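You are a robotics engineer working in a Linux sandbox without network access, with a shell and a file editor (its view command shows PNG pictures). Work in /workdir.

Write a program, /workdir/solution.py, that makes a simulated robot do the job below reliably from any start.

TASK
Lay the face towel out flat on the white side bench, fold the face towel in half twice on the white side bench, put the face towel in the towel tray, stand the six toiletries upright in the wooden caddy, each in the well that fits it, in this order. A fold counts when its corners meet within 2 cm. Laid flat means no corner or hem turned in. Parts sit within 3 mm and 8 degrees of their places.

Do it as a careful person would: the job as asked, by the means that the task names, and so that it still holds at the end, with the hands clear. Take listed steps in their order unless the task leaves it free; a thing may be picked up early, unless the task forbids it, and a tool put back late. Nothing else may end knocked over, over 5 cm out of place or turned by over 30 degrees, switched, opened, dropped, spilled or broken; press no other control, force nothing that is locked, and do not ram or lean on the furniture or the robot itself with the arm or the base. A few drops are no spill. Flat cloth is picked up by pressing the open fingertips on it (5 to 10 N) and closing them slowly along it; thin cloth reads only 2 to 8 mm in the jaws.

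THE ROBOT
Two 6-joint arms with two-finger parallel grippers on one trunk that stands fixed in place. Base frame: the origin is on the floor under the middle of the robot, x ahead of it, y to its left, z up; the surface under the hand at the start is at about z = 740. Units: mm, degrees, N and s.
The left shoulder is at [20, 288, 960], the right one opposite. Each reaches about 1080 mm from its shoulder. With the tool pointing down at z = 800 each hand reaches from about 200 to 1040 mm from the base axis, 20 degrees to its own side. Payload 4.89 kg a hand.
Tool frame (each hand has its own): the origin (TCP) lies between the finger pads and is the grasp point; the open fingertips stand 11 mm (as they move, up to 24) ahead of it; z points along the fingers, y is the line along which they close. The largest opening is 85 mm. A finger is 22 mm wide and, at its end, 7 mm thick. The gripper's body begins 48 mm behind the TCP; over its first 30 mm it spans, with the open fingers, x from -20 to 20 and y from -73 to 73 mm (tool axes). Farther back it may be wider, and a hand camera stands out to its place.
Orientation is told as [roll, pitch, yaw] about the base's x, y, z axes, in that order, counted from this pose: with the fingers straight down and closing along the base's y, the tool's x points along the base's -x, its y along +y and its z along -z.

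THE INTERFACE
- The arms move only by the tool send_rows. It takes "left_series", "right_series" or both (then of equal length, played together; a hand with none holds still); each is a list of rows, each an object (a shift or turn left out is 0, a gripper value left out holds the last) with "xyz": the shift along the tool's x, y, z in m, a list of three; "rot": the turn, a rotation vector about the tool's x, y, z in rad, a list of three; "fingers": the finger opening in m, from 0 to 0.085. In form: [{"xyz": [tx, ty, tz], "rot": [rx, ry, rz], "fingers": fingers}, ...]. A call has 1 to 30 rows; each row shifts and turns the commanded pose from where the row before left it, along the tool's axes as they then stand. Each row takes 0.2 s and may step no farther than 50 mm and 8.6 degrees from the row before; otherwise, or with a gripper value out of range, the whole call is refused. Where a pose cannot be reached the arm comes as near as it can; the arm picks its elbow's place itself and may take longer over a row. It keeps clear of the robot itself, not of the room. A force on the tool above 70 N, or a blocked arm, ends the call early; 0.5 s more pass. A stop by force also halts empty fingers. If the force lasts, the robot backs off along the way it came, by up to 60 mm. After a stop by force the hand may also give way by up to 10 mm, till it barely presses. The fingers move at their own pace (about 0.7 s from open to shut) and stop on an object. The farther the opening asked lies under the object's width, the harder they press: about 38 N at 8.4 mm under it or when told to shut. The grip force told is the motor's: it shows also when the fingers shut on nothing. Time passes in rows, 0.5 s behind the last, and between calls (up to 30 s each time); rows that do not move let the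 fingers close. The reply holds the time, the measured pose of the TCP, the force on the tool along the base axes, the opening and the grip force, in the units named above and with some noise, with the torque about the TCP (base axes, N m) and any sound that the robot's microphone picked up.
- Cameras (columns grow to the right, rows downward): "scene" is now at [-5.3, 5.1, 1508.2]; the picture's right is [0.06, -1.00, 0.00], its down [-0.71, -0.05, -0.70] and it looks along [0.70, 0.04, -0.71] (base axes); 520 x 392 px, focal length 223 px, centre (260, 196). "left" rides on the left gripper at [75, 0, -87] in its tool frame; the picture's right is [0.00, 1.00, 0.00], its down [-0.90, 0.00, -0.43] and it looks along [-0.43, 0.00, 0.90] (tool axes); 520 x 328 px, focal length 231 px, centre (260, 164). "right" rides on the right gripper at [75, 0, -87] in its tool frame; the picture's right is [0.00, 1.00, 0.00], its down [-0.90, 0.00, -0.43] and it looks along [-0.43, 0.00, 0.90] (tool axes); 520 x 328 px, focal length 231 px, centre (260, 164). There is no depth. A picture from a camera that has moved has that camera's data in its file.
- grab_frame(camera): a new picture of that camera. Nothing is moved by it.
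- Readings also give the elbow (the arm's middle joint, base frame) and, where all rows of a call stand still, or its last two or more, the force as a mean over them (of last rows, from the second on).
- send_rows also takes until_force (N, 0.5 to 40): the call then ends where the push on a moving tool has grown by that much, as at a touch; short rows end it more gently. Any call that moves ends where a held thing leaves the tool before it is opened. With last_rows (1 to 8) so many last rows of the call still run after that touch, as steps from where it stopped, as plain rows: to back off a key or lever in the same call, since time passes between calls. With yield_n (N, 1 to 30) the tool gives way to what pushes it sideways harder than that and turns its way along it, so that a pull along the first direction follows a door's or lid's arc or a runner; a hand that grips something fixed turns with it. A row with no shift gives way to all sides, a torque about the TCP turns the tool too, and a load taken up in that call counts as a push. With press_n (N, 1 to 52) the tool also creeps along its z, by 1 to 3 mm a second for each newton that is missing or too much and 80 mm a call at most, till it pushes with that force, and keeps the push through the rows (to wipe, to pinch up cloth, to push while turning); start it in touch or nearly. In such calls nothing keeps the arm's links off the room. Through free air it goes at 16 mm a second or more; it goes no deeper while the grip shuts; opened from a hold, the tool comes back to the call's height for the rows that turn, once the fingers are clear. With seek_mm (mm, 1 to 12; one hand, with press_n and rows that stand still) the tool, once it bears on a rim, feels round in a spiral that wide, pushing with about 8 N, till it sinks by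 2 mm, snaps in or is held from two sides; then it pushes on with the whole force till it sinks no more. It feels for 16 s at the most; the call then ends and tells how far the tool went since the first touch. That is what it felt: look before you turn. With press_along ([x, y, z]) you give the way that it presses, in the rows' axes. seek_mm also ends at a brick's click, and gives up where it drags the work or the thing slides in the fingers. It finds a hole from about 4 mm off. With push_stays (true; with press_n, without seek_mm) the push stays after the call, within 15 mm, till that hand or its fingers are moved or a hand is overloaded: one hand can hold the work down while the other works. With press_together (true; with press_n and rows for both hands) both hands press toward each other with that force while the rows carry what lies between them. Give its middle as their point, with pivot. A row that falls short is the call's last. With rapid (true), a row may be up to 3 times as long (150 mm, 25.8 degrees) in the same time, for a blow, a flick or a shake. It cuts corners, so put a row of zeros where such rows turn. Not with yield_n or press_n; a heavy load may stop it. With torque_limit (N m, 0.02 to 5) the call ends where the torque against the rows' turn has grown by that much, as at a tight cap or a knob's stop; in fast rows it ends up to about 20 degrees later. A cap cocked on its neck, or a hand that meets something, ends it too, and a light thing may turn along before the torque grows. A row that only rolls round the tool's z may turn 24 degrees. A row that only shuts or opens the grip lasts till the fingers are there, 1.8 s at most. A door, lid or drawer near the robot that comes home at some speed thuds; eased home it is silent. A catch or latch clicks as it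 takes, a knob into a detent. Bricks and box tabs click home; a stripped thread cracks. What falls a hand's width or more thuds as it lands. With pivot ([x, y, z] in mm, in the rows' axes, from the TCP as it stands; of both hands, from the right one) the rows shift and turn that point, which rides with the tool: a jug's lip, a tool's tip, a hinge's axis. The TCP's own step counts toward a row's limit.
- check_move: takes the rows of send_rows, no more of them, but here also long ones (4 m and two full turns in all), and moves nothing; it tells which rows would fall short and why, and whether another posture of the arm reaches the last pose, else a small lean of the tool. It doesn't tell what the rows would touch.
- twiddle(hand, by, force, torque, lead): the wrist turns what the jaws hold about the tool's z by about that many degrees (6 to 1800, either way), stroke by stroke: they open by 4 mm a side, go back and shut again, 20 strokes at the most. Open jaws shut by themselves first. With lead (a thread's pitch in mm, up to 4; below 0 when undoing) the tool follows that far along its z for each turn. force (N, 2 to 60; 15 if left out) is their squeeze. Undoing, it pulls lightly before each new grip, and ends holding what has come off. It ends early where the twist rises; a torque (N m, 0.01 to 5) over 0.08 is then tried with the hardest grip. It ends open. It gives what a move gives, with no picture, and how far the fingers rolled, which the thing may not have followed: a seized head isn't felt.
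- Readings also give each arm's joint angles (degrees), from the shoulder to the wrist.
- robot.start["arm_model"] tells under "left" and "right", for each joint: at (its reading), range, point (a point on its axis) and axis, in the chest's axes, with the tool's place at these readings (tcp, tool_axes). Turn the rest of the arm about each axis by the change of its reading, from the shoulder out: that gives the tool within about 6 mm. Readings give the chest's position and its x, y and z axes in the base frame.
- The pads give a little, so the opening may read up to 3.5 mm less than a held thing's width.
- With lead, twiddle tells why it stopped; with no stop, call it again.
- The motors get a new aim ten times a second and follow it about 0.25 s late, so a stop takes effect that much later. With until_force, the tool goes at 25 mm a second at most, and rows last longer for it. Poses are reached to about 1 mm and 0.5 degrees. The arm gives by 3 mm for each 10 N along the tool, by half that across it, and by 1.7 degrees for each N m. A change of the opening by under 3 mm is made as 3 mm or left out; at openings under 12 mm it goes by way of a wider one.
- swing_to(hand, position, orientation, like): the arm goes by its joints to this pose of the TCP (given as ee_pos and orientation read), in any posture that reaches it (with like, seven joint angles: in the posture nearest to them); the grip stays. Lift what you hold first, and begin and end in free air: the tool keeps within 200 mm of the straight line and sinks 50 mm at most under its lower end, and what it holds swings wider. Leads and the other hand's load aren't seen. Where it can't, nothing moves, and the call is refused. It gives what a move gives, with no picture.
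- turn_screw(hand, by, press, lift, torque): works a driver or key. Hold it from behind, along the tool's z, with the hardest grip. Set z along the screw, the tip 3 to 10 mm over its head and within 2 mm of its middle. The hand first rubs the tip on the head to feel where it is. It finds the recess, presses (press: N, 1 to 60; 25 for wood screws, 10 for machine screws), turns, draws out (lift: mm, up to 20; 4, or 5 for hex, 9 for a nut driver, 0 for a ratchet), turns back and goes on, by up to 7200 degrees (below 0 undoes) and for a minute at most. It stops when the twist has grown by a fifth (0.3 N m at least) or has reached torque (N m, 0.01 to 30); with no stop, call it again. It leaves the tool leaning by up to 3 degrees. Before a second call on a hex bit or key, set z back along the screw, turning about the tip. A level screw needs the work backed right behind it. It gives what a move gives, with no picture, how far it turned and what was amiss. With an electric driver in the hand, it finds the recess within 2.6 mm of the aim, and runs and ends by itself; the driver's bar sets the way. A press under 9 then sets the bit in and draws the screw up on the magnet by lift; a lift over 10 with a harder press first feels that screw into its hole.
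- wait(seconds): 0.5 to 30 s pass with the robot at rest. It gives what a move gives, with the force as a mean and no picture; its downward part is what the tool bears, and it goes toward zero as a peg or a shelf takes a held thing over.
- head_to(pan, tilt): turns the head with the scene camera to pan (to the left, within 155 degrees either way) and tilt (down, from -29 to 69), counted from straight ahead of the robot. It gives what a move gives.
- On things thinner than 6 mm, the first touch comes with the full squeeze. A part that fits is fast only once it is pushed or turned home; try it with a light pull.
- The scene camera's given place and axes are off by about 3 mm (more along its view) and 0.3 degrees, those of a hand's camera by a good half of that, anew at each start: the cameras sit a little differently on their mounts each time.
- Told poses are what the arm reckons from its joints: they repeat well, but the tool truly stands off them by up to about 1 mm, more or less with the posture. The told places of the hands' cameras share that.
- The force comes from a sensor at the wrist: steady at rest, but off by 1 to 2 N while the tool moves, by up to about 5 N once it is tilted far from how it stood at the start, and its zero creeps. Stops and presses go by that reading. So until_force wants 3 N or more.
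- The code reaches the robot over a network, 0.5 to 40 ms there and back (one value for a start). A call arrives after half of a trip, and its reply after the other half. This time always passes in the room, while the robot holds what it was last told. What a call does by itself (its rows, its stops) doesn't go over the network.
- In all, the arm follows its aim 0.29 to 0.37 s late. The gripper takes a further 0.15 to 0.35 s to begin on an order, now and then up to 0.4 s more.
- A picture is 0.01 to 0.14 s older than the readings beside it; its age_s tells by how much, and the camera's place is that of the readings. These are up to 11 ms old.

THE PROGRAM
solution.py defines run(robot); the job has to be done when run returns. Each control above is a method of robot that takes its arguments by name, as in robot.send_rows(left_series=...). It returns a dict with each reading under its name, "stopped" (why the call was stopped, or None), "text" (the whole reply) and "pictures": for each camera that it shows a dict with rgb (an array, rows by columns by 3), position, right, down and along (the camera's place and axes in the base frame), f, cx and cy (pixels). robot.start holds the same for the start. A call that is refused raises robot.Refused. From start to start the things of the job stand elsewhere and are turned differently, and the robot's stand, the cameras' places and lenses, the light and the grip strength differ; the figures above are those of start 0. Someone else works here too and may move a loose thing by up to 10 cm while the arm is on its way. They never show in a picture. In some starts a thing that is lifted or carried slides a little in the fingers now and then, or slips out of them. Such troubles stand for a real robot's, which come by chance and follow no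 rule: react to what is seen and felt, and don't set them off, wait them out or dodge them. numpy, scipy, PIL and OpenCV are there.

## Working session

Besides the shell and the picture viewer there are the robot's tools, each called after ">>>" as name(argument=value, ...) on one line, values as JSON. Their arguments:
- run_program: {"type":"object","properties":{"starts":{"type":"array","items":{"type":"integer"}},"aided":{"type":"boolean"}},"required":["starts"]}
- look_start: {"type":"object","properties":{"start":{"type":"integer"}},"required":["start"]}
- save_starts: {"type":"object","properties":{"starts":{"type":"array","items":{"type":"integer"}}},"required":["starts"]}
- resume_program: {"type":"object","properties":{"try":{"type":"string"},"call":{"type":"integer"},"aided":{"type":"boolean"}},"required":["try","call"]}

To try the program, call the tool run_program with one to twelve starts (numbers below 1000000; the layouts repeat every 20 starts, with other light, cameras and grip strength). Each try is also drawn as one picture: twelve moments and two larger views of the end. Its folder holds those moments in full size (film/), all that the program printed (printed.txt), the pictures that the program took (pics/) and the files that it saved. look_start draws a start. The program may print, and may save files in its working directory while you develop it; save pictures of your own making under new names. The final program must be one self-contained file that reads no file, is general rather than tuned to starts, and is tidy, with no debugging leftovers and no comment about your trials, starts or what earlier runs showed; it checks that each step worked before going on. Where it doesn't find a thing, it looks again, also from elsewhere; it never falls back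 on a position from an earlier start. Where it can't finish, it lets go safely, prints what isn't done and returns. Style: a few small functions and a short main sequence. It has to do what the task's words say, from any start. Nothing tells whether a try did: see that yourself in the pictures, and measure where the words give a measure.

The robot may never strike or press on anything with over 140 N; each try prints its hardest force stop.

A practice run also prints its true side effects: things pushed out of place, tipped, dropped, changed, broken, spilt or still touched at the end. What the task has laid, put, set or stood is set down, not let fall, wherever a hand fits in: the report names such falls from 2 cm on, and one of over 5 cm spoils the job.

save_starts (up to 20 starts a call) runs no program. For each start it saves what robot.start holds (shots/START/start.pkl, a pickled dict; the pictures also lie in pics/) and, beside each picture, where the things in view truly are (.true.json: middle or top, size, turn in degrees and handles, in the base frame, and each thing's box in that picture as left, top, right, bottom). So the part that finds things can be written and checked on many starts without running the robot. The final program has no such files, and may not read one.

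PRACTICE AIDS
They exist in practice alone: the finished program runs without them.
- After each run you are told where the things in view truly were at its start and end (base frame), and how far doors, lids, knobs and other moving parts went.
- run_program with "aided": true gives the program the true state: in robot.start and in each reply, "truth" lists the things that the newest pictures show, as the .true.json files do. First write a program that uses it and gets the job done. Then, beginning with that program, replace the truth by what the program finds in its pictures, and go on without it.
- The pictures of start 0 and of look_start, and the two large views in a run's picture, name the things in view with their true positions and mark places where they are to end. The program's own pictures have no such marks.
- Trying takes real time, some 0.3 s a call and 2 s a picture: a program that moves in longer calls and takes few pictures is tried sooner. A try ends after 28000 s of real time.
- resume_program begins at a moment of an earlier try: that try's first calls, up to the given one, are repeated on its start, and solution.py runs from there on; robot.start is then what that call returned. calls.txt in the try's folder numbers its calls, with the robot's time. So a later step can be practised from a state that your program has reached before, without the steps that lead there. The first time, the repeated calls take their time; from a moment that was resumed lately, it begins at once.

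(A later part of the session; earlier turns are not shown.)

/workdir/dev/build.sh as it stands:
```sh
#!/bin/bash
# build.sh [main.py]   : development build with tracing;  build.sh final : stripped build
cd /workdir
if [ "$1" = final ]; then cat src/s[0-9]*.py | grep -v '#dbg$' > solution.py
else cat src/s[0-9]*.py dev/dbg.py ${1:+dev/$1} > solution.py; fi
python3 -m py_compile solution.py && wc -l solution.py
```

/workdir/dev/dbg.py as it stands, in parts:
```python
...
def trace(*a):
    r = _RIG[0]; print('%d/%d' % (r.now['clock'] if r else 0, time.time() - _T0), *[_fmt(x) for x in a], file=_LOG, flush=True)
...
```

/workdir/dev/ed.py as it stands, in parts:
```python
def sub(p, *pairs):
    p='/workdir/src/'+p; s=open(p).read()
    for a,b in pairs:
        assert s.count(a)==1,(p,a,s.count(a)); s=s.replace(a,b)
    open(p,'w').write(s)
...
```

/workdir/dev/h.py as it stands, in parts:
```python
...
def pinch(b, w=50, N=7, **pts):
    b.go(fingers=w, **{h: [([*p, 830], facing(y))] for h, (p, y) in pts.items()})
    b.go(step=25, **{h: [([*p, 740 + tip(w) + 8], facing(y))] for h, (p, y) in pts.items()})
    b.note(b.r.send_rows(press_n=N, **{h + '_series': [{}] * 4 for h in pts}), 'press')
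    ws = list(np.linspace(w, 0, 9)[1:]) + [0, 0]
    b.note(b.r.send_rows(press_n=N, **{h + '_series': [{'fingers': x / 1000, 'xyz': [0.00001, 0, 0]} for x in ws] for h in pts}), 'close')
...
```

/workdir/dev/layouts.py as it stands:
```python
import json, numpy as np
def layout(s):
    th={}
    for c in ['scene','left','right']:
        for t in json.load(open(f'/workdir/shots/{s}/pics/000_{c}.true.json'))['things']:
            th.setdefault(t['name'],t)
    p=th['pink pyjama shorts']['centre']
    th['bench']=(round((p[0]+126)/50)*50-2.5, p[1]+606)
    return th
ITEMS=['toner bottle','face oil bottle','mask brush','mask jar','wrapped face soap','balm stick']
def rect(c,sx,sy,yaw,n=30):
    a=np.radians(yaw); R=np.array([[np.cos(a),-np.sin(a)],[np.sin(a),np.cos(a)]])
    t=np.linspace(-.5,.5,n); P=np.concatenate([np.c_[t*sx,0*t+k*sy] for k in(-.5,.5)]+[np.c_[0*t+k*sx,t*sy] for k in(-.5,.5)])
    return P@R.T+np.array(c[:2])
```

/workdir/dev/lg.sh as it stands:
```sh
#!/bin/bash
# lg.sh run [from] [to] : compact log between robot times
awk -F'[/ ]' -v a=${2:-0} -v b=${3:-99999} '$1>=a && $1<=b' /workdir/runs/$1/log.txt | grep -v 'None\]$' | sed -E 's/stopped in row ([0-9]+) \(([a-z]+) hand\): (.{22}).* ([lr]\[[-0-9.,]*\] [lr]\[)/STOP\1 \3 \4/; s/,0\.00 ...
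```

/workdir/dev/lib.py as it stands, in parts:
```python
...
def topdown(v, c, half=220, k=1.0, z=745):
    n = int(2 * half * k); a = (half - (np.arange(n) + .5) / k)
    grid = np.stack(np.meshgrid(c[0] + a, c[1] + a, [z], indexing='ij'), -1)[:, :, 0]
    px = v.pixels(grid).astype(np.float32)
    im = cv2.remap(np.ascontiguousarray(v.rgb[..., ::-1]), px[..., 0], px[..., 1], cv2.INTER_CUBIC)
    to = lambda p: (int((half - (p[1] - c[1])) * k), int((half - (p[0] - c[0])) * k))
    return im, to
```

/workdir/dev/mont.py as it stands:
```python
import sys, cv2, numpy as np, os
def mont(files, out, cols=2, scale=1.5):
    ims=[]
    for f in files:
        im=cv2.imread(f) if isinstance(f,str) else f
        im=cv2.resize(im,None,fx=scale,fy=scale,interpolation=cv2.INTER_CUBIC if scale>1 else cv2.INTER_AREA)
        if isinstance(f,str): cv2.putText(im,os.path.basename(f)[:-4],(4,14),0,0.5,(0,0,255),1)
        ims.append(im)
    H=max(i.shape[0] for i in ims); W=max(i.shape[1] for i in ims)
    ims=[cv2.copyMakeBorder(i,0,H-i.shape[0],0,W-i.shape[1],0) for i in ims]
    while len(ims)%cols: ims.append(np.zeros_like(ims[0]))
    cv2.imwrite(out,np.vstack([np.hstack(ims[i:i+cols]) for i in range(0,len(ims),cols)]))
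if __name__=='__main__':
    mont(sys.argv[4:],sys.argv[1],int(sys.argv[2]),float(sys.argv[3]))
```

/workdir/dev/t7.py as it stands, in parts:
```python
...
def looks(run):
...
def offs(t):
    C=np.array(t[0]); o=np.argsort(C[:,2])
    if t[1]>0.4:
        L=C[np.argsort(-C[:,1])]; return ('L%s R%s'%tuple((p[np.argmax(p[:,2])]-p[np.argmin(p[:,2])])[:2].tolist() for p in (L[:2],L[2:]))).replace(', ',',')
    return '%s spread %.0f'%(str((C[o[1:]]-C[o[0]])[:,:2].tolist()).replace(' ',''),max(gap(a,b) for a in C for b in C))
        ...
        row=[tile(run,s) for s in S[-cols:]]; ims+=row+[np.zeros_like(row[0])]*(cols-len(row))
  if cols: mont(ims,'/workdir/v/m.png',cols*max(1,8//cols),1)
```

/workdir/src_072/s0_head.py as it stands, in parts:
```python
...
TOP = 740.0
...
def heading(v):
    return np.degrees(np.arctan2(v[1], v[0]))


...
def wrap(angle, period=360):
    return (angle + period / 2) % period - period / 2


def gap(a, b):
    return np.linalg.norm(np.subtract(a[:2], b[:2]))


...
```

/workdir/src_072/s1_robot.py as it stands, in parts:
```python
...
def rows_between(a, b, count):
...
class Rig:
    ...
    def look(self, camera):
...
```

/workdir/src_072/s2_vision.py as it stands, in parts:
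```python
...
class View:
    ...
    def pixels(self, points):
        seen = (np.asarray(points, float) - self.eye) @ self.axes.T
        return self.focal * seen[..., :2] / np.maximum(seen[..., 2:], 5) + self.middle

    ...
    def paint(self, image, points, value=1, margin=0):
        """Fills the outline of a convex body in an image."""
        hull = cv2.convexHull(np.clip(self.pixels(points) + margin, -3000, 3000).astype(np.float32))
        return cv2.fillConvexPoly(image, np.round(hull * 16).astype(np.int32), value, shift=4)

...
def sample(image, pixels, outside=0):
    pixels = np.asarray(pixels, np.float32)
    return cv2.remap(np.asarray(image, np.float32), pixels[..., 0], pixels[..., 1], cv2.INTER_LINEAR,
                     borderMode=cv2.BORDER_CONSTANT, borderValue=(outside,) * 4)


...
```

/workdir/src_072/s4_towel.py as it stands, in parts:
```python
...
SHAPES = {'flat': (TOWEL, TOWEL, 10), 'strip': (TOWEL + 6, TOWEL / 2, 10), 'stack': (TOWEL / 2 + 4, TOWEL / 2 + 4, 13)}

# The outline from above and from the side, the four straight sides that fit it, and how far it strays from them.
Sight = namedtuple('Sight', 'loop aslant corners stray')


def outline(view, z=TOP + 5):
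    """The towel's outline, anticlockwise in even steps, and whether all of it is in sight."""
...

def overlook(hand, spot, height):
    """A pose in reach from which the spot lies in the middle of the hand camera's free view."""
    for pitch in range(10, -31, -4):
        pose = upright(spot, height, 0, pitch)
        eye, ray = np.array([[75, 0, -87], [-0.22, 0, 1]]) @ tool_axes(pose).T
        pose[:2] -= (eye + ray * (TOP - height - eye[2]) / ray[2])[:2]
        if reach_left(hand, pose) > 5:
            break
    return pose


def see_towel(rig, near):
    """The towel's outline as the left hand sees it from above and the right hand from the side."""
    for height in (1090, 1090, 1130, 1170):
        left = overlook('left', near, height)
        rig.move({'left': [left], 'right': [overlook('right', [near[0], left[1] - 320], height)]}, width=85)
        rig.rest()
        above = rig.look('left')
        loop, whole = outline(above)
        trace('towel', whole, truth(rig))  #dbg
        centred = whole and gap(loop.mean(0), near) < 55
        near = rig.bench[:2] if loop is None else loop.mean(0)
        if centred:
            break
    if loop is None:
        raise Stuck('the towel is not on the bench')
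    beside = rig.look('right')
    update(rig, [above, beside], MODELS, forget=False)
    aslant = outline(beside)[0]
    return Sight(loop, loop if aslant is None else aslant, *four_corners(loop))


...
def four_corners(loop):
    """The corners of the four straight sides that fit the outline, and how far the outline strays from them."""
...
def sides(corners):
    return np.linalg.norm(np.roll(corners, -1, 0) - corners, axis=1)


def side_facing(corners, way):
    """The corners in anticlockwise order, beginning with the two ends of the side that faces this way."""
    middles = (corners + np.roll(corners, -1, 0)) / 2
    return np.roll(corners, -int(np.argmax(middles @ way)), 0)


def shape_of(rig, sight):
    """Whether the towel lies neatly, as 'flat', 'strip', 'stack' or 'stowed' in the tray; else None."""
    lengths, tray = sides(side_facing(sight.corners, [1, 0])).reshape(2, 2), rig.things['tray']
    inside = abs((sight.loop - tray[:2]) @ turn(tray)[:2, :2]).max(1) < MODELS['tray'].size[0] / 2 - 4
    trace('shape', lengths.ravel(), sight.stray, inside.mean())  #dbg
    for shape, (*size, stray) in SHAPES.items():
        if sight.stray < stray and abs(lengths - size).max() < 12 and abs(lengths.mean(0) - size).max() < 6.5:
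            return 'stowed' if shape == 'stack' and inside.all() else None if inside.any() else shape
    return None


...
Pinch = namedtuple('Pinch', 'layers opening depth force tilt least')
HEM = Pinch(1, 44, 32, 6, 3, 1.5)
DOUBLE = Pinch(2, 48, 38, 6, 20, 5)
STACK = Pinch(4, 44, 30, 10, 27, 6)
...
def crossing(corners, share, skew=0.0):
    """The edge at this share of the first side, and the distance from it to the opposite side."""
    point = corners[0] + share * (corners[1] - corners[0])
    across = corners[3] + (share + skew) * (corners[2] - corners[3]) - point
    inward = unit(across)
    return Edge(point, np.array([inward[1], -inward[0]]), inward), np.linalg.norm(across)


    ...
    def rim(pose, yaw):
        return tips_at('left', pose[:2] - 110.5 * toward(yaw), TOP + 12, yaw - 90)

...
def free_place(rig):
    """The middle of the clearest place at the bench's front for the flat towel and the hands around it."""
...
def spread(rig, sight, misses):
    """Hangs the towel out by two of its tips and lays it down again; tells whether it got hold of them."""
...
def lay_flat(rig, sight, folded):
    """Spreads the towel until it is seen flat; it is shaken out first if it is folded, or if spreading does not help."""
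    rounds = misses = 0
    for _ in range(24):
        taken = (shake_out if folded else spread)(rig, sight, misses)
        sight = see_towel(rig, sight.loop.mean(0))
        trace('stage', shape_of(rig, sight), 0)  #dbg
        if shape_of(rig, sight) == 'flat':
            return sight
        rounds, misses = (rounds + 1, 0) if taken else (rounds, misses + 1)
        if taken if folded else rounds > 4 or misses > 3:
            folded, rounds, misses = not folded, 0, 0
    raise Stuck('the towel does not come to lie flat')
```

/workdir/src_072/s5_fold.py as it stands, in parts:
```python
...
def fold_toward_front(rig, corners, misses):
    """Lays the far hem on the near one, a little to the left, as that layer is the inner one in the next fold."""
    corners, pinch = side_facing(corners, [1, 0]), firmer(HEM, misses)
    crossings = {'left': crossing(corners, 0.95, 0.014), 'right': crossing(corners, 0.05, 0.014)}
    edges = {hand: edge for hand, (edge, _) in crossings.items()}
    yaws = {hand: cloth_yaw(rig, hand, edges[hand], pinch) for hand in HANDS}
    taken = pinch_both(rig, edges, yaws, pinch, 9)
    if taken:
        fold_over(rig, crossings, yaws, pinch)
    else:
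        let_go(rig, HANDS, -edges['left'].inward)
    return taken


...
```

```bash
cd /workdir; cat dev/lib.py; grep -n 'stage\|before\|pinched\|edge' runs/072_start310/log.txt | cut -c1-220 | sed -n 1,40p
```

```text
import glob, pickle, sys, time
def trace(*a): pass
for f in sorted(glob.glob('/workdir/src/s[0-9]*.py')): exec(compile(open(f).read(), f, 'exec'))
from layouts import layout, ITEMS as NAMES
from mont import mont
np.set_printoptions(precision=1, suppress=True, linewidth=200)
def load(f): return pickle.load(open(f, 'rb'))
def view_of(d, bench=None):
    v = View(d['pic'], bench); v.rgb = d['pic']['rgb']; l = d['last']
    for h in HANDS: v.hide_hand(np.r_[l[h + '_ee_pos'], l[h + '_orientation']], l[h + '_gripper_width'])
    return v
def overlay(v, parts, pose, half=45, k=3, text=''):
    c = np.round(v.pixels(placed(np.vstack([p[1] for p in parts]).mean(0), pose))).astype(int)
    M = np.array([[k, 0, -k * (c[0] - half)], [0, k, -k * (c[1] - half)]], float)
    im = cv2.warpAffine(v.rgb[..., ::-1], M, (2 * half * k, 2 * half * k), flags=cv2.INTER_CUBIC)
    P, N = edges(v, parts, pose, v.hidden)
    for u in v.pixels(placed(P, pose)):
        q = np.round(M @ [*u, 1]).astype(int)
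        if 0 <= q[0] < im.shape[1] and 0 <= q[1] < im.shape[0]: im[q[1], q[0]] = (0, 0, 255)
    cv2.putText(im, text, (2, 12), 0, .42, (255, 0, 0)); return im
def look(run, n):
    d = load(glob.glob(f'/workdir/runs/{run}/look_{n:03d}*')[0]); v = view_of(d, d.get('bench')); v.calibrated = d.get('offset') is not None; v.eye = v.eye + (d['offset'] if v.calibrated else 0); v.d = d
    v.tool = {h: np.r_[d['last'][h + '_ee_pos'], d['last'][h + '_orientation']] for h in HANDS}; return v
def draw(v, items, k=2):
    im = cv2.resize(v.rgb[..., ::-1], None, fx=k, fy=k, interpolation=cv2.INTER_CUBIC)
    for parts, pose in items:
        P, N = edges(v, parts, pose, v.hidden)
        for u in v.pixels(placed(P, pose)): cv2.circle(im, tuple(np.round((u + .5) * k - .5).astype(int).tolist()), 0, (0, 0, 255), -1)
    return im
def topdown(v, c, half=220, k=1.0, z=745):
    n = int(2 * half * k); a = (half - (np.arange(n) + .5) / k)
    grid = np.stack(np.meshgrid(c[0] + a, c[1] + a, [z], indexing='ij'), -1)[:, :, 0]
    px = v.pixels(grid).astype(np.float32)
    im = cv2.remap(np.ascontiguousarray(v.rgb[..., ::-1]), px[..., 0], px[..., 1], cv2.INTER_CUBIC)
    to = lambda p: (int((half - (p[1] - c[1])) * k), int((half - (p[0] - c[0])) * k))
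    return im, to
72:60/88 edge 9 0.50
74:66/103 pinched left 3.9 [669,34.7,769,-3.0,-0.10,19.5] [-1.4,1.3,6.3] None
79:71/116 edge 9 5.5
81:78/136 pinched right 8.3 [823,10.6,764,2.6,-0.10,175] [-1.2,1.7,6.5] None
103:102/205 stage None 0
116:111/215 edge 9 -1.5
118:118/230 pinched right 10.4 [621,100,767,-2.7,-0.40,-3.3] [0.20,1.9,5.4] None
122:122/242 edge 8 -5.5
124:129/262 pinched left 3.9 [920,116,768,-3.1,-0.20,6.9] [1.1,0.90,6.2] None
143:147/318 stage flat 0
149:157/330 edge 9 -6.5
151:162/347 pinched right 4.4 [913,-130,767,-2.9,0.40,-91.3] [2.1,0.20,5.1] None
155:167/364 edge 9 -8.0
157:173/388 pinched left 4.4 [915,145,767,-3.1,-0.40,-93.0] [2.2,-0.80,7.0] None
160:178/412 edge 9 5.0
162:178/412 edge 9 3.5
165:179/419 before ([[636,172,744],[630,-145,743],[650,-141,763],[656,174,761]],0.49,775) l[655,158,760] r[650,-125,760] [4.4,4.4]
184:192/454 stage strip fold_toward_front True
189:200/466 edge 9 3.0
191:206/495 pinched left 6.0 [698,-119,767,19.2,-0.20,-0.90] [-0.20,-2.4,5.0] None
194:211/524 edge 9 6.5
197:212/531 before ([[636,168,743],[645,141,780],[631,168,772],[626,170,757]],0.26,811) l[700,138,769] [4.7]
216:223/563 stage stack fold_toward_left True
236:245/619 stage stack turn_round True
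254:279/660 edge 9 -0.50
256:286/683 pinched left 12.5 [739,164,769,-26.1,-0.20,-8.8] [-0.80,3.9,10.8] None
275:303/724 stage stowed draw_into_tray True
302:329/755 stage stowed home
```

```bash
cd /workdir/dev; cat > w3.py <<'EOF'
from t7 import *
ims=[]
step=sys.argv[1]
for a in sys.argv[2:]:
  for r in sorted(glob.glob('/workdir/runs/'+a)):
    run=r.split('/')[-1]
    for s in looks(run):
        if s['step'].endswith(step):
            v=look(run,s['n']); loop,_=outline(v); c=loop.mean(0)
            im,to=topdown(v,c,110,1.7,760); im=np.clip((im/255.)**0.8*1.15*255,0,255).astype(np.uint8)
            for i,c in enumerate(s['t'][0]): cv2.circle(im,to(c),2,(0,0,255),-1)
            cv2.putText(im,run[9:]+' %s %d'%(s['stage'],s['n']),(2,12),0,.42,(255,0,0)); ims.append(im)
mont(ims,'/workdir/v/m.png',4,1)
EOF
python3 w3.py left '072_start30[2678]' '072_start31*'
```

```text
(no output)
```

View /workdir/v/m.png

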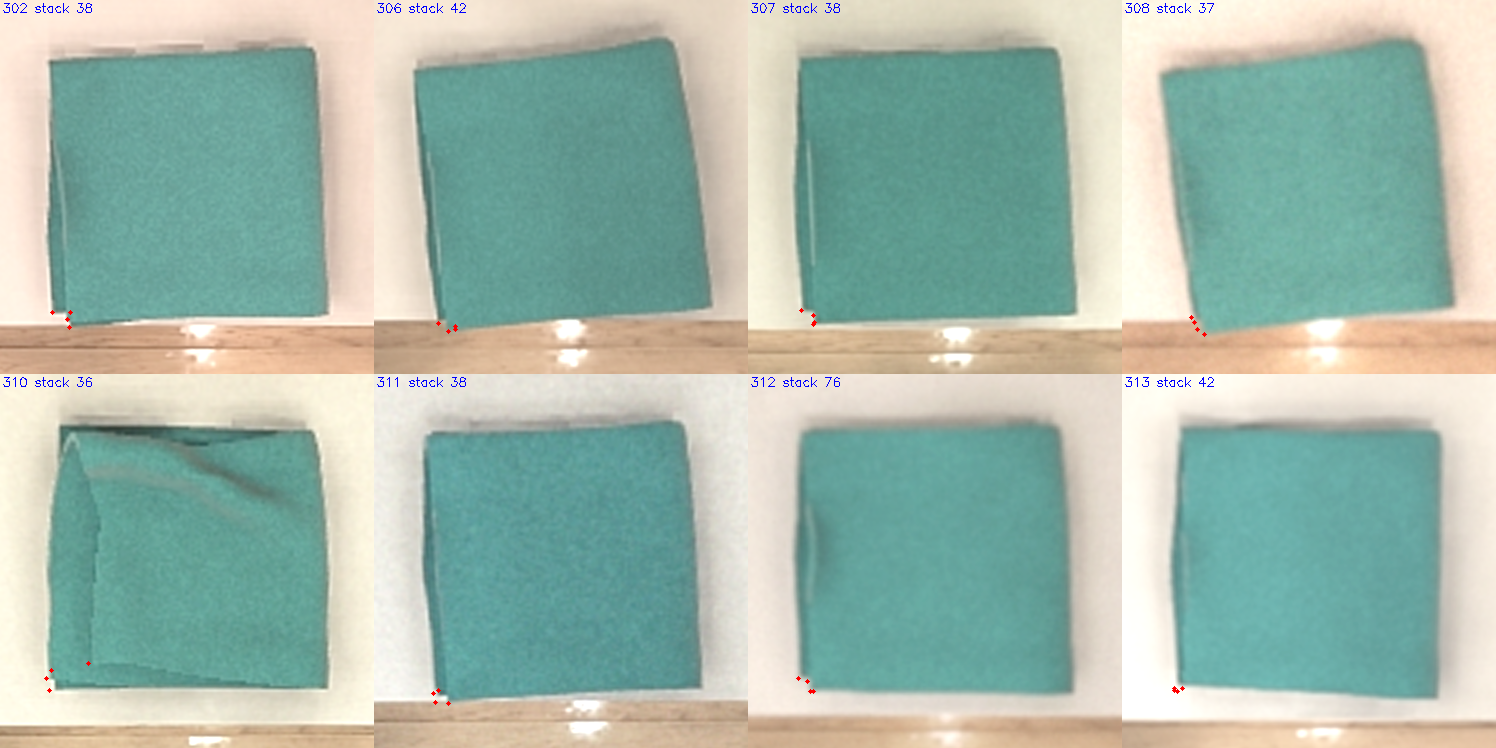

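```bash
cd /workdir/dev; cat > w4.py <<'EOF'
from t7 import *
def rough(v,corners,inset=16,sig=2.0):
    c=corners.mean(0); n=int(np.ceil(sides(corners).max()))
    a=np.arange(-n*0.75,n*0.75,1.0)
    grid=np.stack(np.meshgrid(c[0]+a,c[1]+a,[TOP+15],indexing='ij'),-1)[:,:,0]
    im=cv2.GaussianBlur(sample(v.tone[...,2],v.pixels(grid)),(0,0),sig)
    g=np.hypot(*np.gradient(im))
    m=np.zeros(im.shape,np.uint8); cv2.fillConvexPoly(m,np.round((corners-c+n*0.75)[:,::-1]).astype(np.int32),1)
    m=cv2.distanceTransform(m,cv2.DIST_L2,5)>inset
    return 1000*np.percentile(g[m],[50,98,99.5])
if __name__=='__main__':
  R=[]
  for a in sys.argv[2:]:
    for r in sorted(glob.glob('/workdir/runs/'+a)):
      run=r.split('/')[-1]
      try: S=looks(run)
      except Exception as e: continue
      for s in S:
        if s['step'].endswith(sys.argv[1]) and s['t'] and s['stage']!='None':
            v=look(run,s['n']); loop,_=outline(v); cs,_=four_corners(loop); C=np.array(s['t'][0])
            R.append((run,s['stage'],max(gap(a,b) for a in C for b in C),rough(v,cs,22)))
  for x in sorted(R,key=lambda x:-x[3][1]): print(x[0][:3],x[0][9:],x[1],'%.0f'%x[2],x[3],end=' | ')
EOF
python3 w4.py left '05[0-9]_*' '06*' '07*'
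```

```text
072 310 stack 28 [ 4.1 27.2 34.3] | 066 216 stack 8 [ 2.8  9.7 12.5] | 072 303 stack 6 [ 3.8  9.3 10.8] | 072 311 stack 11 [ 3.6  8.9 10.7] | 066 205 stack 14 [ 3.6  8.6 10.4] | 072 305 stack 11 [ 3.2  8.5 10.3] | 065 119 stack 6 [ 3.3  8.4 10.4] | 066 239 stack 13 [3.4 8.2 9.6] | 066 220 stack 14 [ 2.8  8.  10.1] | 065 108 stack 13 [2.8 8.  9.9] | 065 114 stack 9 [3.1 7.9 9.5] | 066 215 stack 7 [ 2.6  7.9 11.2] | 072 312 stack 12 [ 2.4  7.8 11.7] | 066 229 stack 11 [2.7 7.6 9.4] | 072 309 stack 14 [2.7 7.6 9.5] | 065 102 stack 12 [2.9 7.5 8.8] | 072 304 stack 13 [ 3.1  7.5 10.9] | 065 112 stack 5 [2.9 7.2 8.8] | 072 308 stack 13 [2.9 7.1 8.3] | 065 101 stack 14 [2.1 7.1 9.5] | 065 103 stack 9 [2.6 7.  8.5] | 072 302 stack 13 [2.5 6.9 9.2] | 065 111 stack 13 [2.6 6.7 8.4] | 066 207 stack 11 [2.1 6.5 8. ] | 065 109 stack 16 [2.5 6.4 9.1] | 066 223 stack 7 [2.7 6.3 7.4] | 066 206 stack 13 [2.6 6.3 7.5] | 065 118 stack 10 [2.6 6.3 7.4] | 072 307 stack 11 [2.3 6.2 7.6] | 065 117 stack 12 [2.5 6.1 7.3] | 065 100 stack 9 [2.5 6.  7. ] | 066 204 stack 9 [2.3 5.8 6.7] | 066 210 stack 8 [2.3 5.6 6.5] | 072 306 stack 11 [2.4 5.5 6.3] | 072 313 stack 5 [2.1 4.9 5.9] | 
```

```bash
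cd /workdir/dev; cat > w5.py <<'EOF'
from t7 import *
import re
for a in sys.argv[1:]:
  for r in sorted(glob.glob('/workdir/runs/'+a)):
    L=open(r+'/log.txt').read().split('\n'); b=None; ed=[]
    for l in L:
        w=l.split()
        if len(w)<2: continue
        if w[1]=='edge': ed.append(w[3])
        if w[1]=='before' and len(w)==6: b=w; e=ed[-4:]
        if w[1]=='towel': t=w[3]
        if w[1]=='stage' and b:
            C=np.array(eval(b[2])[0]); A=np.array(eval(t)[0]); out=[]
            o=np.argsort(-C[:,1])
            for pair,f in ((o[:2],b[3]),(o[2:],b[4])):
                lo,hi=pair[np.argsort(C[pair,2])]; F=np.array(eval(f[1:]))
                out.append('tip-lo %3d hem-tip %3d z %2d  before %3d after %3d (lo moved %2d)'%(F[0]-C[lo,0],C[hi,0]-F[0],C[hi,2]-740,C[hi,0]-C[lo,0],A[hi,0]-A[lo,0],A[lo,0]-C[lo,0]))
            print(r[-12:-9],r[-3:],' | '.join(out),b[5],','.join(e)); b=None
EOF
python3 w5.py '072*' '066*'
```

```text
072 302 tip-lo  22 hem-tip  -1 z 24  before  21 after  -7 (lo moved  0) | tip-lo  22 hem-tip -11 z 32  before  11 after   2 (lo moved  0) [4.4,3.0] -6.0,-10.0,7.0,11.0
072 303 tip-lo  30 hem-tip  -4 z 23  before  26 after   0 (lo moved  0) | tip-lo  18 hem-tip -12 z 33  before   6 after  -5 (lo moved  0) [5.2,4.3] -4.0,-6.0,6.5,6.5
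072 304 tip-lo  23 hem-tip  -1 z 23  before  22 after  -8 (lo moved  0) | tip-lo  21 hem-tip -12 z 33  before   9 after -11 (lo moved  0) [4.6,4.6] -4.5,-2.0,6.5,3.5
072 305 tip-lo  23 hem-tip -14 z 34  before   9 after  -6 (lo moved  0) | tip-lo  21 hem-tip  -1 z 22  before  20 after  -9 (lo moved  0) [4.0,5.3] -6.0,2.0,5.0,6.0
072 306 tip-lo  29 hem-tip -18 z 38  before  11 after  -2 (lo moved  0) | tip-lo  19 hem-tip -11 z 31  before   8 after   3 (lo moved  0) [3.7,2.4] -0.50,-1.0,5.5,7.0
072 307 tip-lo  25 hem-tip  -2 z 24  before  23 after  -2 (lo moved  0) | tip-lo  21 hem-tip -11 z 31  before  10 after   5 (lo moved  0) [4.1,2.4] -5.0,-2.5,6.5,6.0
072 308 tip-lo  28 hem-tip -15 z 35  before  13 after   7 (lo moved  0) | tip-lo  19 hem-tip  -9 z 31  before  10 after   7 (lo moved  0) [3.6,3.2] -1.0,-5.5,3.5,4.5
072 309 tip-lo  24 hem-tip   1 z 22  before  25 after  -1 (lo moved  0) | tip-lo  20 hem-tip -11 z 31  before   9 after   5 (lo moved  0) [3.9,2.3] -4.0,-3.0,6.0,6.0
072 310 tip-lo  19 hem-tip   1 z 21  before  20 after -10 (lo moved  0) | tip-lo  20 hem-tip   0 z 23  before  20 after -11 (lo moved  1) [4.4,4.4] -6.5,-8.0,5.0,3.5
072 311 tip-lo  23 hem-tip   1 z 21  before  24 after  -4 (lo moved  0) | tip-lo  20 hem-tip -11 z 31  before   9 after   4 (lo moved  0) [4.5,2.8] -4.0,-0.50,7.0,0.00
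072 312 tip-lo  21 hem-tip -11 z 33  before  10 after   6 (lo moved  0) | tip-lo  21 hem-tip -10 z 31  before  11 after   6 (lo moved  0) [2.4,3.5] -4.0,-2.5,6.5,7.0
072 313 tip-lo  21 hem-tip -14 z 35  before   7 after   0 (lo moved -1) | tip-lo  21 hem-tip -14 z 33  before   7 after  -2 (lo moved  0) [4.0,3.5] -4.5,-2.5,6.0,3.5
066 204 tip-lo  23 hem-tip   0 z 21  before  23 after  -4 (lo moved  0) | tip-lo  20 hem-tip -15 z 35  before   5 after  -6 (lo moved  0) [4.5,4.5] -5.5,-6.0,10.0,5.5
066 205 tip-lo  20 hem-tip -16 z 36  before   4 after  -5 (lo moved  0) | tip-lo  20 hem-tip -13 z 32  before   7 after  -3 (lo moved  0) [4.1,2.7] -6.5,-2.5,7.0,8.0
066 205 tip-lo  21 hem-tip -13 z 33  before   8 after   3 (lo moved  0) | tip-lo  21 hem-tip -12 z 32  before   9 after   4 (lo moved  0) [2.7,2.4] -7.0,-1.5,4.0,10.5
066 206 tip-lo  27 hem-tip  -1 z 21  before  26 after   1 (lo moved  0) | tip-lo  21 hem-tip -10 z 30  before  11 after   6 (lo moved  0) [4.3,3.5] -1.5,-0.50,5.5,6.0
066 207 tip-lo  24 hem-tip   0 z 23  before  24 after  -4 (lo moved  0) | tip-lo  23 hem-tip -11 z 31  before  12 after   8 (lo moved  0) [3.9,2.5] -5.0,-1.5,6.0,5.0
066 210 tip-lo  21 hem-tip -18 z 38  before   3 after  -6 (lo moved  0) | tip-lo  22 hem-tip   1 z 22  before  23 after   0 (lo moved  0) [2.8,3.6] 1.5,2.0,9.5,2.5
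066 215 tip-lo  23 hem-tip -16 z 36  before   7 after  -2 (lo moved  0) | tip-lo  19 hem-tip -17 z 37  before   2 after  -6 (lo moved  0) [2.7,2.7] 5.5,-2.5,5.5,-2.0
066 216 tip-lo  23 hem-tip   1 z 20  before  24 after  -2 (lo moved  0) | tip-lo  23 hem-tip   0 z 20  before  23 after  -2 (lo moved  0) [4.5,3.8] -6.0,-2.5,8.0,9.0
066 220 tip-lo  24 hem-tip -13 z 33  before  11 after   4 (lo moved  0) | tip-lo  23 hem-tip -14 z 33  before   9 after   2 (lo moved  0) [2.9,2.3] -2.5,-1.0,8.5,4.0
066 220 tip-lo  23 hem-tip -11 z 32  before  12 after   8 (lo moved  0) | tip-lo  23 hem-tip -10 z 30  before  13 after   9 (lo moved  0) [2.3,2.3] 1.0,-2.0,9.5,4.0
066 223 tip-lo  24 hem-tip -13 z 33  before  11 after   0 (lo moved  0) | tip-lo  19 hem-tip -15 z 36  before   4 after  -5 (lo moved  0) [3.7,2.4] -1.0,0.50,4.5,1.5
066 223 tip-lo  22 hem-tip  -9 z 31  before  13 after   7 (lo moved  0) | tip-lo  19 hem-tip -13 z 33  before   6 after  -2 (lo moved  0) [2.7,2.4] 2.5,-0.50,8.5,2.0
066 229 tip-lo  25 hem-tip  -9 z 30  before  16 after   9 (lo moved  0) | tip-lo  15 hem-tip  -9 z 30  before   6 after -10 (lo moved  0) [2.4,4.3] -5.5,-2.0,6.5,2.0
066 239 tip-lo  22 hem-tip -17 z 37  before   5 after  -4 (lo moved  0) | tip-lo  22 hem-tip -13 z 32  before   9 after   1 (lo moved  0) [4.4,4.0] -2.0,-3.5,6.5,6.0
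```

```bash
cd /workdir/dev; cat > w6.py <<'EOF'
from t7 import *
R=[]
for a in sys.argv[1:]:
  for r in sorted(glob.glob('/workdir/runs/'+a)):
    try: L=open(r+'/log.txt').read().split('\n')
    except Exception: continue
    b=None
    for l in L:
        w=l.split()
        if len(w)<2: continue
        if w[1]=='pinched': p=w
        if w[1]=='before' and len(w)==5: b=w
        if w[1]=='towel': t=w[3]
        if w[1]=='stage' and b:
            if t!='None': R.append((float(p[3]),b[4],r[-12:-9]+'_'+r[-3:],offs(eval(t)),w[2]))
            b=None
for x in sorted(R)[:24]: print(*x)
print([x[0] for x in sorted(R)[24:]])
EOF
python3 w6.py '05*' '06*' '07*'; python3 w4.py round '06*' '07*' | cut -c1-400; echo; python3 w4.py tray '06*' '07*' | cut -c1-700;  echo; python3 w4.py front '06*' '07*' | cut -c1-500
```

```text
6.0 [4.7] 072_310 [[-12,1],[-5,3],[4,-22]] spread 28 stack
6.5 [6.1] 072_307 [[-5,0],[3,7],[-4,-1]] spread 11 stack
6.8 [6.5] 066_205 [[3,3],[7,12],[3,6]] spread 14 stack
6.8 [6.8] 072_306 [[-2,0],[2,10],[-3,4]] spread 11 stack
7.0 [6.2] 066_206 [[-4,-2],[3,9],[-4,0]] spread 13 stack
7.1 [6.5] 066_205 [[5,113],[-5,3],[-14,74]] spread 113 None
7.1 [6.9] 065_119 [[7,38],[5,-3],[2,34]] spread 41 None
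7.3 [6.9] 065_100 [[-1,1],[0,9],[-5,2]] spread 9 stack
7.6 [6.8] 066_239 [[-4,-3],[1,9],[-1,0]] spread 13 stack
7.6 [7.6] 072_308 [[7,4],[4,2],[-3,-4]] spread 13 stack
7.8 [7.0] 072_302 [[-9,1],[0,11],[-4,2]] spread 13 stack
8.3 [6.8] 066_220 [[3,-3],[8,14],[3,2]] spread 18 None
8.4 [8.0] 065_114 [[-1,0],[1,6],[-4,-2]] spread 9 stack
8.4 [8.1] 066_207 [[-7,-1],[2,4],[-7,-2]] spread 11 stack
8.5 [7.2] 065_111 [[-13,0],[-3,9],[-2,-2]] spread 13 stack
8.5 [8.2] 066_223 [[2,13],[-2,119],[-2,119]] spread 119 None
8.8 [8.5] 065_108 [[3,1],[6,6],[-3,-4]] spread 13 stack
9.1 [8.4] 066_229 [[9,-1],[1,6],[10,1]] spread 11 stack
9.2 [7.3] 072_305 [[-7,3],[-5,7],[-1,-3]] spread 11 stack
9.2 [8.4] 066_210 [[-7,-1],[-5,5],[-4,-3]] spread 8 stack
9.2 [9.9] 066_223 [[6,0],[5,4],[4,-3]] spread 7 stack
9.6 [8.3] 066_220 [[8,1],[9,4],[-1,-6]] spread 14 stack
9.9 [9.1] 072_304 [[-10,-3],[-5,3],[3,-5]] spread 13 stack
9.9 [9.3] 066_216 [[-7,-4],[-5,-1],[-1,-8]] spread 8 stack
[10.0, 10.0, 10.3, 10.4, 10.5, 10.5, 10.5, 11.2, 11.7, 11.9, 12.0, 12.0, 12.2, 12.2, 12.4]
072 310 stack 28 [ 4.  25.4 29.4] | 066 223 stack 11 [ 3.2 12.9 15.9] | 066 215 stack 8 [ 3.  10.5 12.6] | 072 305 stack 11 [ 3.5 10.4 15.3] | 065 114 stack 10 [ 3.6 10.1 12.5] | 072 304 stack 11 [ 3.6 10.  11.7] | 066 216 stack 14 [ 3.1  9.9 11.9] | 066 205 stack 11 [ 3.8  9.5 11.3] | 066 210 stack 13 [ 2.6  9.2 11. ] | 072 303 stack 9 [3.6 8.5 9.8] | 072 308 stack 17 [ 3.2  8.4 10. ] | 065 102 s

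072 310 stowed 30 [ 3.9 25.  30.8] | 066 223 stowed 13 [ 2.9 15.2 20.3] | 066 215 stowed 10 [ 2.8 10.5 14.5] | 065 114 stowed 15 [ 3.7 10.5 12.5] | 072 304 stowed 12 [ 3.4 10.  12. ] | 065 108 stowed 15 [ 3.2 10.  12.3] | 066 220 stowed 15 [ 3.1  9.9 12.2] | 066 216 stowed 12 [ 2.9  9.9 12.5] | 066 205 stowed 15 [ 4.   9.8 11.8] | 066 229 stowed 12 [ 2.6  9.6 14.7] | 072 305 stowed 13 [ 3.7  9.6 13.8] | 066 204 stowed 13 [ 2.5  9.6 11.6] | 066 210 stowed 11 [ 2.6  9.5 12.5] | 065 118 stowed 14 [ 2.9  9.4 11.7] | 072 308 stowed 23 [ 3.2  9.3 10.4] | 072 303 stowed 9 [ 3.7  9.3 11.3] | 072 311 stowed 11 [ 3.4  8.9 10.8] | 066 239 stowed 14 [ 3.4  8.8 11.1] | 065 102 stowed 11 [ 2.9  8.6 10.6] 

066 205 strip 319 [ 3.8  9.1 10.5] | 072 303 strip 319 [ 3.9  9.  10.4] | 066 205 strip 322 [ 3.8  8.9 10.4] | 066 239 strip 319 [ 3.5  8.5 10.1] | 072 305 strip 320 [3.4 8.2 9.4] | 065 114 strip 317 [3.5 8.  9.5] | 065 119 strip 319 [3.2 7.7 8.9] | 072 311 strip 320 [3.3 7.6 8.9] | 072 308 strip 321 [2.9 7.6 9.3] | 065 119 strip 319 [3.2 7.5 8.8] | 066 206 strip 318 [2.6 7.4 8.6] | 072 304 strip 319 [3.  7.2 8.3] | 066 220 strip 318 [2.8 6.9 8. ] | 072 309 strip 318 [2.8 6.8 7.9] | 072 310 stri
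```

```bash
cd /workdir/dev; cat > w7.py <<'EOF'
from t7 import *
def wrinkles(view, corners):
    scale = view.focal / (view.eye[2] - TOP)
    inside = view.paint(np.zeros_like(view.hidden), np.c_[corners, np.full(4, TOP + 5)])
    inner = cv2.distanceTransform(inside, cv2.DIST_L2, 5) > 22 * scale
    slope = np.hypot(*np.gradient(cv2.GaussianBlur(view.tone[..., 2], (0, 0), 2 * scale)))
    return scale * np.percentile(np.r_[0, slope[inner]], 98)
R={}; P=[]
for a in sys.argv[1:]:
    for r in sorted(glob.glob('/workdir/runs/'+a)):
      run=r.split('/')[-1]
      try: S=looks(run)
      except Exception as e: continue
      for s in S:
        if s['t'] and s['stage']!='None':
            v=look(run,s['n']); loop,_=outline(v); cs,_=four_corners(loop)
            R.setdefault(s['stage'],[]).append((round(1000*wrinkles(v,cs),1),run[:3]+run[9:],s['t'][1]))
            if s['stage']=='flat':
                class G: pass
                g=G(); g.bench=v.d['bench']; g.things=v.d['things']
                c=side_facing(cs,[1,0]); P.append((run[:3]+run[9:],*np.round(cs.mean(0)-free_place(g)),round(wrap(heading(c[1]-c[0])-90))))
for k,x in R.items(): print(k,len(x),sorted(x)[::-1][:6])
P.sort(key=lambda p:-np.hypot(p[1],p[2])); print(' '.join('%s(%d,%d,%d)'%p for p in P))
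EOF
python3 w7.py '06*' '07*'
```

```text
flat 42 [(np.float64(9.3), '072303', 1.0), (np.float64(9.3), '066205', 1.0), (np.float64(9.2), '066205', 1.0), (np.float64(8.4), '072310', 0.97), (np.float64(8.1), '072311', 0.98), (np.float64(7.8), '072305', 1.0)]
strip 40 [(np.float64(43.4), '066223', 0.52), (np.float64(9.0), '066205', 0.51), (np.float64(8.9), '072303', 0.52), (np.float64(8.8), '066205', 0.52), (np.float64(8.7), '072308', 0.52), (np.float64(8.3), '072305', 0.51)]
stack 70 [(np.float64(26.1), '072310', 0.26), (np.float64(24.4), '072310', 0.26), (np.float64(12.5), '066223', 0.26), (np.float64(11.3), '072305', 0.26), (np.float64(10.3), '072304', 0.26), (np.float64(10.2), '065114', 0.27)]
stowed 70 [(np.float64(23.9), '072310', 0.27), (np.float64(23.4), '072310', 0.27), (np.float64(15.7), '066223', 0.26), (np.float64(14.2), '066223', 0.27), (np.float64(12.8), '072304', 0.26), (np.float64(11.7), '066215', 0.27)]
072312(26,-22,17) 072312(26,-22,18) 072312(26,-18,15) 066215(16,14,-3) 072303(12,-15,10) 072304(16,-5,3) 072305(1,16,-5) 065117(1,-12,3) 066229(-3,-10,3) 072310(10,-1,0) 072302(-3,-9,2) 072307(-1,-8,2) 065111(-8,0,-1) 065119(7,1,-1) 066210(5,4,0) 065119(6,-1,-1) 065112(6,0,1) 072311(0,-6,2) 065109(-1,-5,3) 066207(1,-5,1) 066223(5,1,0) 072308(-1,-5,4) 065102(-3,-4,0) 065100(2,-4,0) 065101(4,-2,0) 066223(4,-2,-1) 066239(2,4,1) 072309(2,4,2) 065108(4,1,1) 066206(1,-4,1) 072313(4,1,-1) 066204(-3,2,0) 066205(2,-3,0) 072312(2,-3,1) 066205(3,1,0) 066216(3,1,2) 066220(3,-1,-1) 066220(3,1,-1) 072306(0,3,3) 065103(2,-1,3) 065118(1,-2,2) 065114(0,1,0)
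```

```bash
cd /workdir/dev; cat ed.py; cat > e73.py <<'EOF'
from ed import *
sub('s4_towel', """# The outline from above and from the side, the four straight sides that fit it, and how far it strays from them.
Sight = namedtuple('Sight', 'loop aslant corners stray')
""", """# The outline from above and from the side, the corners of the four straight sides that fit it,
# how far it strays from those, and whether the top is free of ridges and stray hems.
Sight = namedtuple('Sight', 'loop aslant corners stray smooth')
""")
sub('s4_towel', """    aslant = outline(beside)[0]
    return Sight(loop, loop if aslant is None else aslant, *four_corners(loop))
""", """    aslant, (corners, stray) = outline(beside)[0], four_corners(loop)
    return Sight(loop, loop if aslant is None else aslant, corners, stray, is_smooth(above, corners))
""")
sub('s4_towel', """def overlook(hand, spot, height):""", '''def is_smooth(view, corners):
    """Whether the shade changes only gently between these corners, away from the rim."""
    scale = view.focal / (view.eye[2] - TOP)
    inside = view.paint(np.zeros_like(view.hidden), np.c_[corners, np.full(4, TOP + 5)])
    inner = cv2.distanceTransform(inside, cv2.DIST_L2, 5) > 22 * scale
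    slope = scale * np.hypot(*np.gradient(cv2.GaussianBlur(view.tone[..., 2], (0, 0), 2 * scale)))
    return (slope[inner] > 0.018).sum() < 0.02 * inner.sum()


def overlook(hand, spot, height):''')
sub('s4_towel', """    trace('shape', lengths.ravel(), sight.stray, inside.mean())  #dbg
    for shape, (*size, stray) in SHAPES.items():
        if sight.stray < stray and abs(lengths - size).max() < 12 and abs(lengths.mean(0) - size).max() < 6.5:
""", """    trace('shape', lengths.ravel(), sight.stray, inside.mean(), sight.smooth)  #dbg
    for shape, (*size, stray) in SHAPES.items():
        sized = abs(lengths - size).max() < 12 and abs(lengths.mean(0) - size).max() < 6.5
        if sized and sight.smooth and sight.stray < stray:
""")
sub('s4_towel', "DOUBLE = Pinch(2, 48, 38, 6, 20, 5)", "DOUBLE = Pinch(2, 48, 38, 6, 20, 6.2)")
sub('s4_towel', """    \"\"\"Spreads the towel until it is seen flat; it is shaken out first if it is folded, or if spreading does not help.\"\"\"""",
 """    \"\"\"Spreads the towel until it is seen flat in its place; shakes it out if it is folded or will not spread.\"\"\"""")
sub('s4_towel', """        if shape_of(rig, sight) == 'flat':
            return sight""", """        if shape_of(rig, sight) == 'flat' and gap(sight.corners.mean(0), free_place(rig)) < 25:
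            return sight""")
sub('s5_fold', "crossing(corners, 0.95, 0.014), 'right': crossing(corners, 0.05, 0.014)", "crossing(corners, 0.95, 0.02), 'right': crossing(corners, 0.05, 0.02)")
EOF
python3 e73.py; cd ..; awk 'length>120 && !/#dbg$/ {print FILENAME": "FNR": "length}' src/*.py
```

```text
def sub(p, *pairs):
    p='/workdir/src/'+p; s=open(p).read()
    for a,b in pairs:
        assert s.count(a)==1,(p,a,s.count(a)); s=s.replace(a,b)
    open(p,'w').write(s)
def redef(p, name, text):
    """replace a top-level def"""
    import re
    p='/workdir/src/'+p; s=open(p).read()
    m=re.search(r'^def %s\(.*?(?=^\S|\Z)'%name, s, re.S|re.M) if False else None
    a=s.index('def %s('%name); m=re.search(r'\n\n\n(?=\S)|\n*\Z', s[a:]); b=a+m.start()
    s=s[:a]+text.strip('\n')+s[b:] if text.strip() else s[:a]+s[b:].lstrip('\n')
    open(p,'w').write(s)
src/s4_towel.py: 133: 121
src/s4_towel.py: 194: 122
src/s4_towel.py: 399: 121
src/s5_fold.py: 86: 129Traceback (most recent call last):
  File "/workdir/dev/e73.py", line 2, in <module>
    sub('s4_towel', """# The outline from above and from the side, the four straight sides that fit it, and how far it strays from them.
    ~~~^^^^^^^^^^^^^^^^^^^^^^^^^^^^^^^^^^^^^^^^^^^^^^^^^^^^^^^^^^^^^^^^^^^^^^^^^^^^^^^^^^^^^^^^^^^^^^^^^^^^^^^^^^^^^^^^^^^^^^^^^^^^^^^^^
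    Sight = namedtuple('Sight', 'loop aslant corners stray')
    ^^^^^^^^^^^^^^^^^^^^^^^^^^^^^^^^^^^^^^^^^^^^^^^^^^^^^^^^
    ...<2 lines>...
    Sight = namedtuple('Sight', 'loop aslant corners stray smooth')
    ^^^^^^^^^^^^^^^^^^^^^^^^^^^^^^^^^^^^^^^^^^^^^^^^^^^^^^^^^^^^^^^
    """)
    ^^^^
  File "/workdir/dev/ed.py", line 2, in sub
    p='/workdir/src/'+p; s=open(p).read()
                           ~~~~^^^
FileNotFoundError: [Errno 2] No such file or directory: '/workdir/src/s4_towel'
```

```bash
cd /workdir/dev; sed -i '1a _sub = sub\ndef sub(f, a, b): _sub(f + ".py", (a, b))' e73.py; cat >> e73.py <<'EOF'
sub('s4_towel', """    return pinch._replace(opening=pinch.opening + 6 * more, depth=pinch.depth + 6 * more, force=pinch.force + 1.5 * more)
""", """    return pinch._replace(opening=pinch.opening + 6 * more, depth=pinch.depth + 6 * more,
                          force=min(pinch.force + 1.5 * more, 10))
""")
sub('s4_towel', """    closing = [{**rows_between(a, b, 1)[0], 'fingers': width / 1000} for a, b, width in zip(poses, poses[1:], widths[1:])]
""", """    closing = [{**rows_between(a, b, 1)[0], 'fingers': width / 1000}
               for a, b, width in zip(poses, poses[1:], widths[1:])]
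""")
sub('s5_fold', """        way = [(start + 10 * onward, 28), (start + 50 * onward, 55), (end - 70 * onward, 50), (end - 15 * onward, 38), (end, 20)]
""", """        way = [(start + 10 * onward, 28), (start + 50 * onward, 55),
               (end - 70 * onward, 50), (end - 15 * onward, 38), (end, 20)]
""")
EOF
python3 e73.py; cd ..; awk 'length>120 && !/#dbg$/ {print FILENAME": "FNR": "length}' src/*.py; dev/build.sh; grep -h 'pinched' runs/06[56]*/log.txt runs/072*/log.txt | awk '{print $4}' | sort -n | head -12 | tr '\n' ' '; dev/lg.sh 072_start305 330 620 | grep -v 'find\|look\|move None\|travel' | cut -c1-120 | head -80
```

```text
1600 solution.py
0.30 1.5 2.7 2.7 2.7 2.7 2.7 3.0 3.0 3.1 3.1 3.1 336 tray [854,431,740,0,0,85.5] [853,429,740,0,0,85.2]
339 towel True ([[915,336,756],[914,348,766],[912,344,747],[916,340,752]],0.27,782)
339 shape [165,158,159,164] 5.0 1.0
339 stage stowed home
339 shape [165,158,159,164] 5.0 1.0
358 calibrate right [0.60,-0.21,0.39,861,-178] [-0.02,0.05,0.20,0.07,-0.05,0.09,-0.05,-0.00,-0.29]
358 order [4,[mask jar,face soap,balm stick,face oil,mask brush,toner bottle]] 7
358 plan mask jar 9.0 48 [731,-344,780,0,0,0]
370 gripped mask jar 48.0
371 held mask jar [1.0,-0.09,40.8] 0.95 0.91 [-0.54,0.41]
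377 hover mask jar 0.00 [0.00,0,-0.19] 0.88 0.88
377 caddy [-0.55,-0.38,0,0,0,-0.07] 0.98
381 move STOP8 the force on the tool  r[839,-242,788,0.10,-0.40,0.20] r[0.39,-0.26,1.7]
381 lowered [0,0] [0.39,-0.26,0.15] [0.70,0.40,1.4]
384 inwell mask jar [0.95,0.84] [0.66,0.32] [[840,-242,767],43]
384 order [4,[face soap,balm stick,face oil,mask brush,toner bottle]] 6
384 plan face soap 6.6 22 [604,-323,785,0,-8.0,-16.0]
394 gripped face soap 22.0
395 held face soap [4.5,-0.40,43.0] 1.0 0.99 [-0.32,0.20]
397 move STOP7 the held thing left th r[883,-193,856,0,-8.1,47.5] r[-253,-116,30.5]
402 order [4,[balm stick,face soap,face oil,mask brush,toner bottle]] 7
402 plan balm stick 7.2 29 [617,-378,784,0,-8.0,-75.0]
414 gripped balm stick 28.8
415 held balm stick [3.9,-0.34,42.8] 0.86 0.77 [-0.51,-0.44]
423 hover balm stick 0.00 [0.00,0,-0.29] 0.84 0.84
423 caddy [-1.0,0.08,0,0,0,-0.13] 0.94
428 move STOP8 the force on the tool  r[928,-143,791,-0.30,-8.2,0.20] r[0.48,0.49,1.5]
428 lowered [0,0] [0.48,0.49,0.01] [0.70,1.0,1.0]
431 inwell balm stick [0.88,0.90] [0.60,0.34] [[930,-143,776],124]
431 order [4,[face soap,face oil,mask brush,toner bottle]] 5
431 plan face soap 5.9 22 [617,-326,780,0,0,-8.1]
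437 order [4,[face soap,face oil,mask brush,toner bottle]] 5
437 plan face soap 5.0 50 [622,-333,764,0,0,-98.3]
449 gripped face soap 49.9
450 held face soap [-20.1,-0.16,12.7] 1.0 0.99 [-0.86,0.55]
462 move STOP11 the force on the tool  r[705,43.7,761,0,-0.10,-90.0] r[-0.12,0.16,3.4]
462 aside [-0.12,0.16,0.36,0,-0.20,0] 49.9
465 order [4,[face soap,face oil,mask brush,toner bottle]] 5
465 plan face soap 8.1 50 [704,33.5,766,0,-35.0,90.2]
480 gripped face soap 49.9
481 held face soap [-13.7,1.0,29.2] 0.75 0.73 [-1.1,-0.42]
496 move STOP11 the force on the tool  r[705,43.7,765,0,54.9,-90.0] r[0.28,0.16,4.7]
496 aside [0.28,0.16,1.7,0.20,-0.10,-0.30] 49.9
500 order [4,[face soap,face oil,mask brush,toner bottle]] 5
500 plan face soap 8.5 22 [705,59.3,783,0,0,-0.37]
513 gripped face soap 22.0
514 held face soap [0.93,0.04,43.3] 1.0 0.99 [-0.29,0.39]
522 hover face soap 0.00 [0.00,0,-0.15] 0.85 0.85
522 caddy [-0.18,-0.80,0,0,0,0.19] 0.91
525 move STOP8 the force on the tool  r[885,-193,791,0,-0.30,47.4] r[0.31,0.03,1.8]
525 lowered [0,0] [0.31,0.03,0.27] [0.10,1.2,1.3]
529 inwell face soap [0.94,0.79] [0.84,0.14] [[885,-192,768],47]
529 order [4,[face oil,mask brush,toner bottle]] 4
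529 plan face oil 8.3 28 [668,-248,783,0,0,-74.1]
541 gripped face oil 27.9
542 held face oil [0.57,-0.70,42.7] 0.75 0.45 [-0.29,0.68]
549 hover face oil 0.00 [0.00,0,-0.50] 0.75 0.75
549 caddy [0.07,0.42,0,0,0,-0.08] 0.90
552 move STOP5 the force on the tool  r[837,-158,791,-0.10,-0.40,-42.6] r[0.26,0.15,14.1]
552 lowered [0,0] [0.26,0.15,12.6] [0.40,1.1,1.1]
554 move STOP4 the force on the tool  r[838,-159,791,-0.10,-0.40,-42.6] r[-0.45,-0.21,14.1]
554 lowered [0.81,-0.74] [-0.45,-0.21,12.6] [0.20,0.50,1.0]
558 move STOP8 the force on the tool  r[837,-157,791,-0.10,-0.40,-42.6] r[0.47,0.30,1.2]
558 lowered [-0.81,0.74] [0.47,0.30,-0.35] [0.70,1.4,1.1]
562 inwell face oil [0.76,0.58] [0.45,0.24] [[837,-157,786],-133]
562 order [4,[mask brush,toner bottle]] 3
562 plan mask brush 8.0 22 [892,-329,783,0,0,0]
571 gripped mask brush 22.0
572 held mask brush [0.29,-0.05,43.0] 0.94 0.48 [-0.32,0.18]
579 hover mask brush -0.40 [0.00,0,0.23] 0.77 0.77
579 caddy [-0.13,-0.22,0,0,0,-0.06] 0.91
584 move STOP8 the force on the tool  r[883,-108,790,-0.20,0.20,14.8] r[-0.10,-0.40,2.0]
584 lowered [0,0] [-0.10,-0.40,0.52] [0.40,1.1,1.1]
587 inwell mask brush [0.88,0.61] [0.52,0.13] [[883,-108,788],162]
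587 order [4,[toner bottle]] 2
587 plan toner bottle 8.0 36 [627,-190,792,0,-8.0,0]
597 gripped toner bottle 36.1
598 held toner bottle [5.5,-0.14,51.3] 0.69 0.68 [-0.11,-0.27]
604 hover toner bottle 0.00 [0.00,0,-0.71] 1.0 1.0
604 caddy [0.05,-0.15,0,0,0,0.04] 0.94
```

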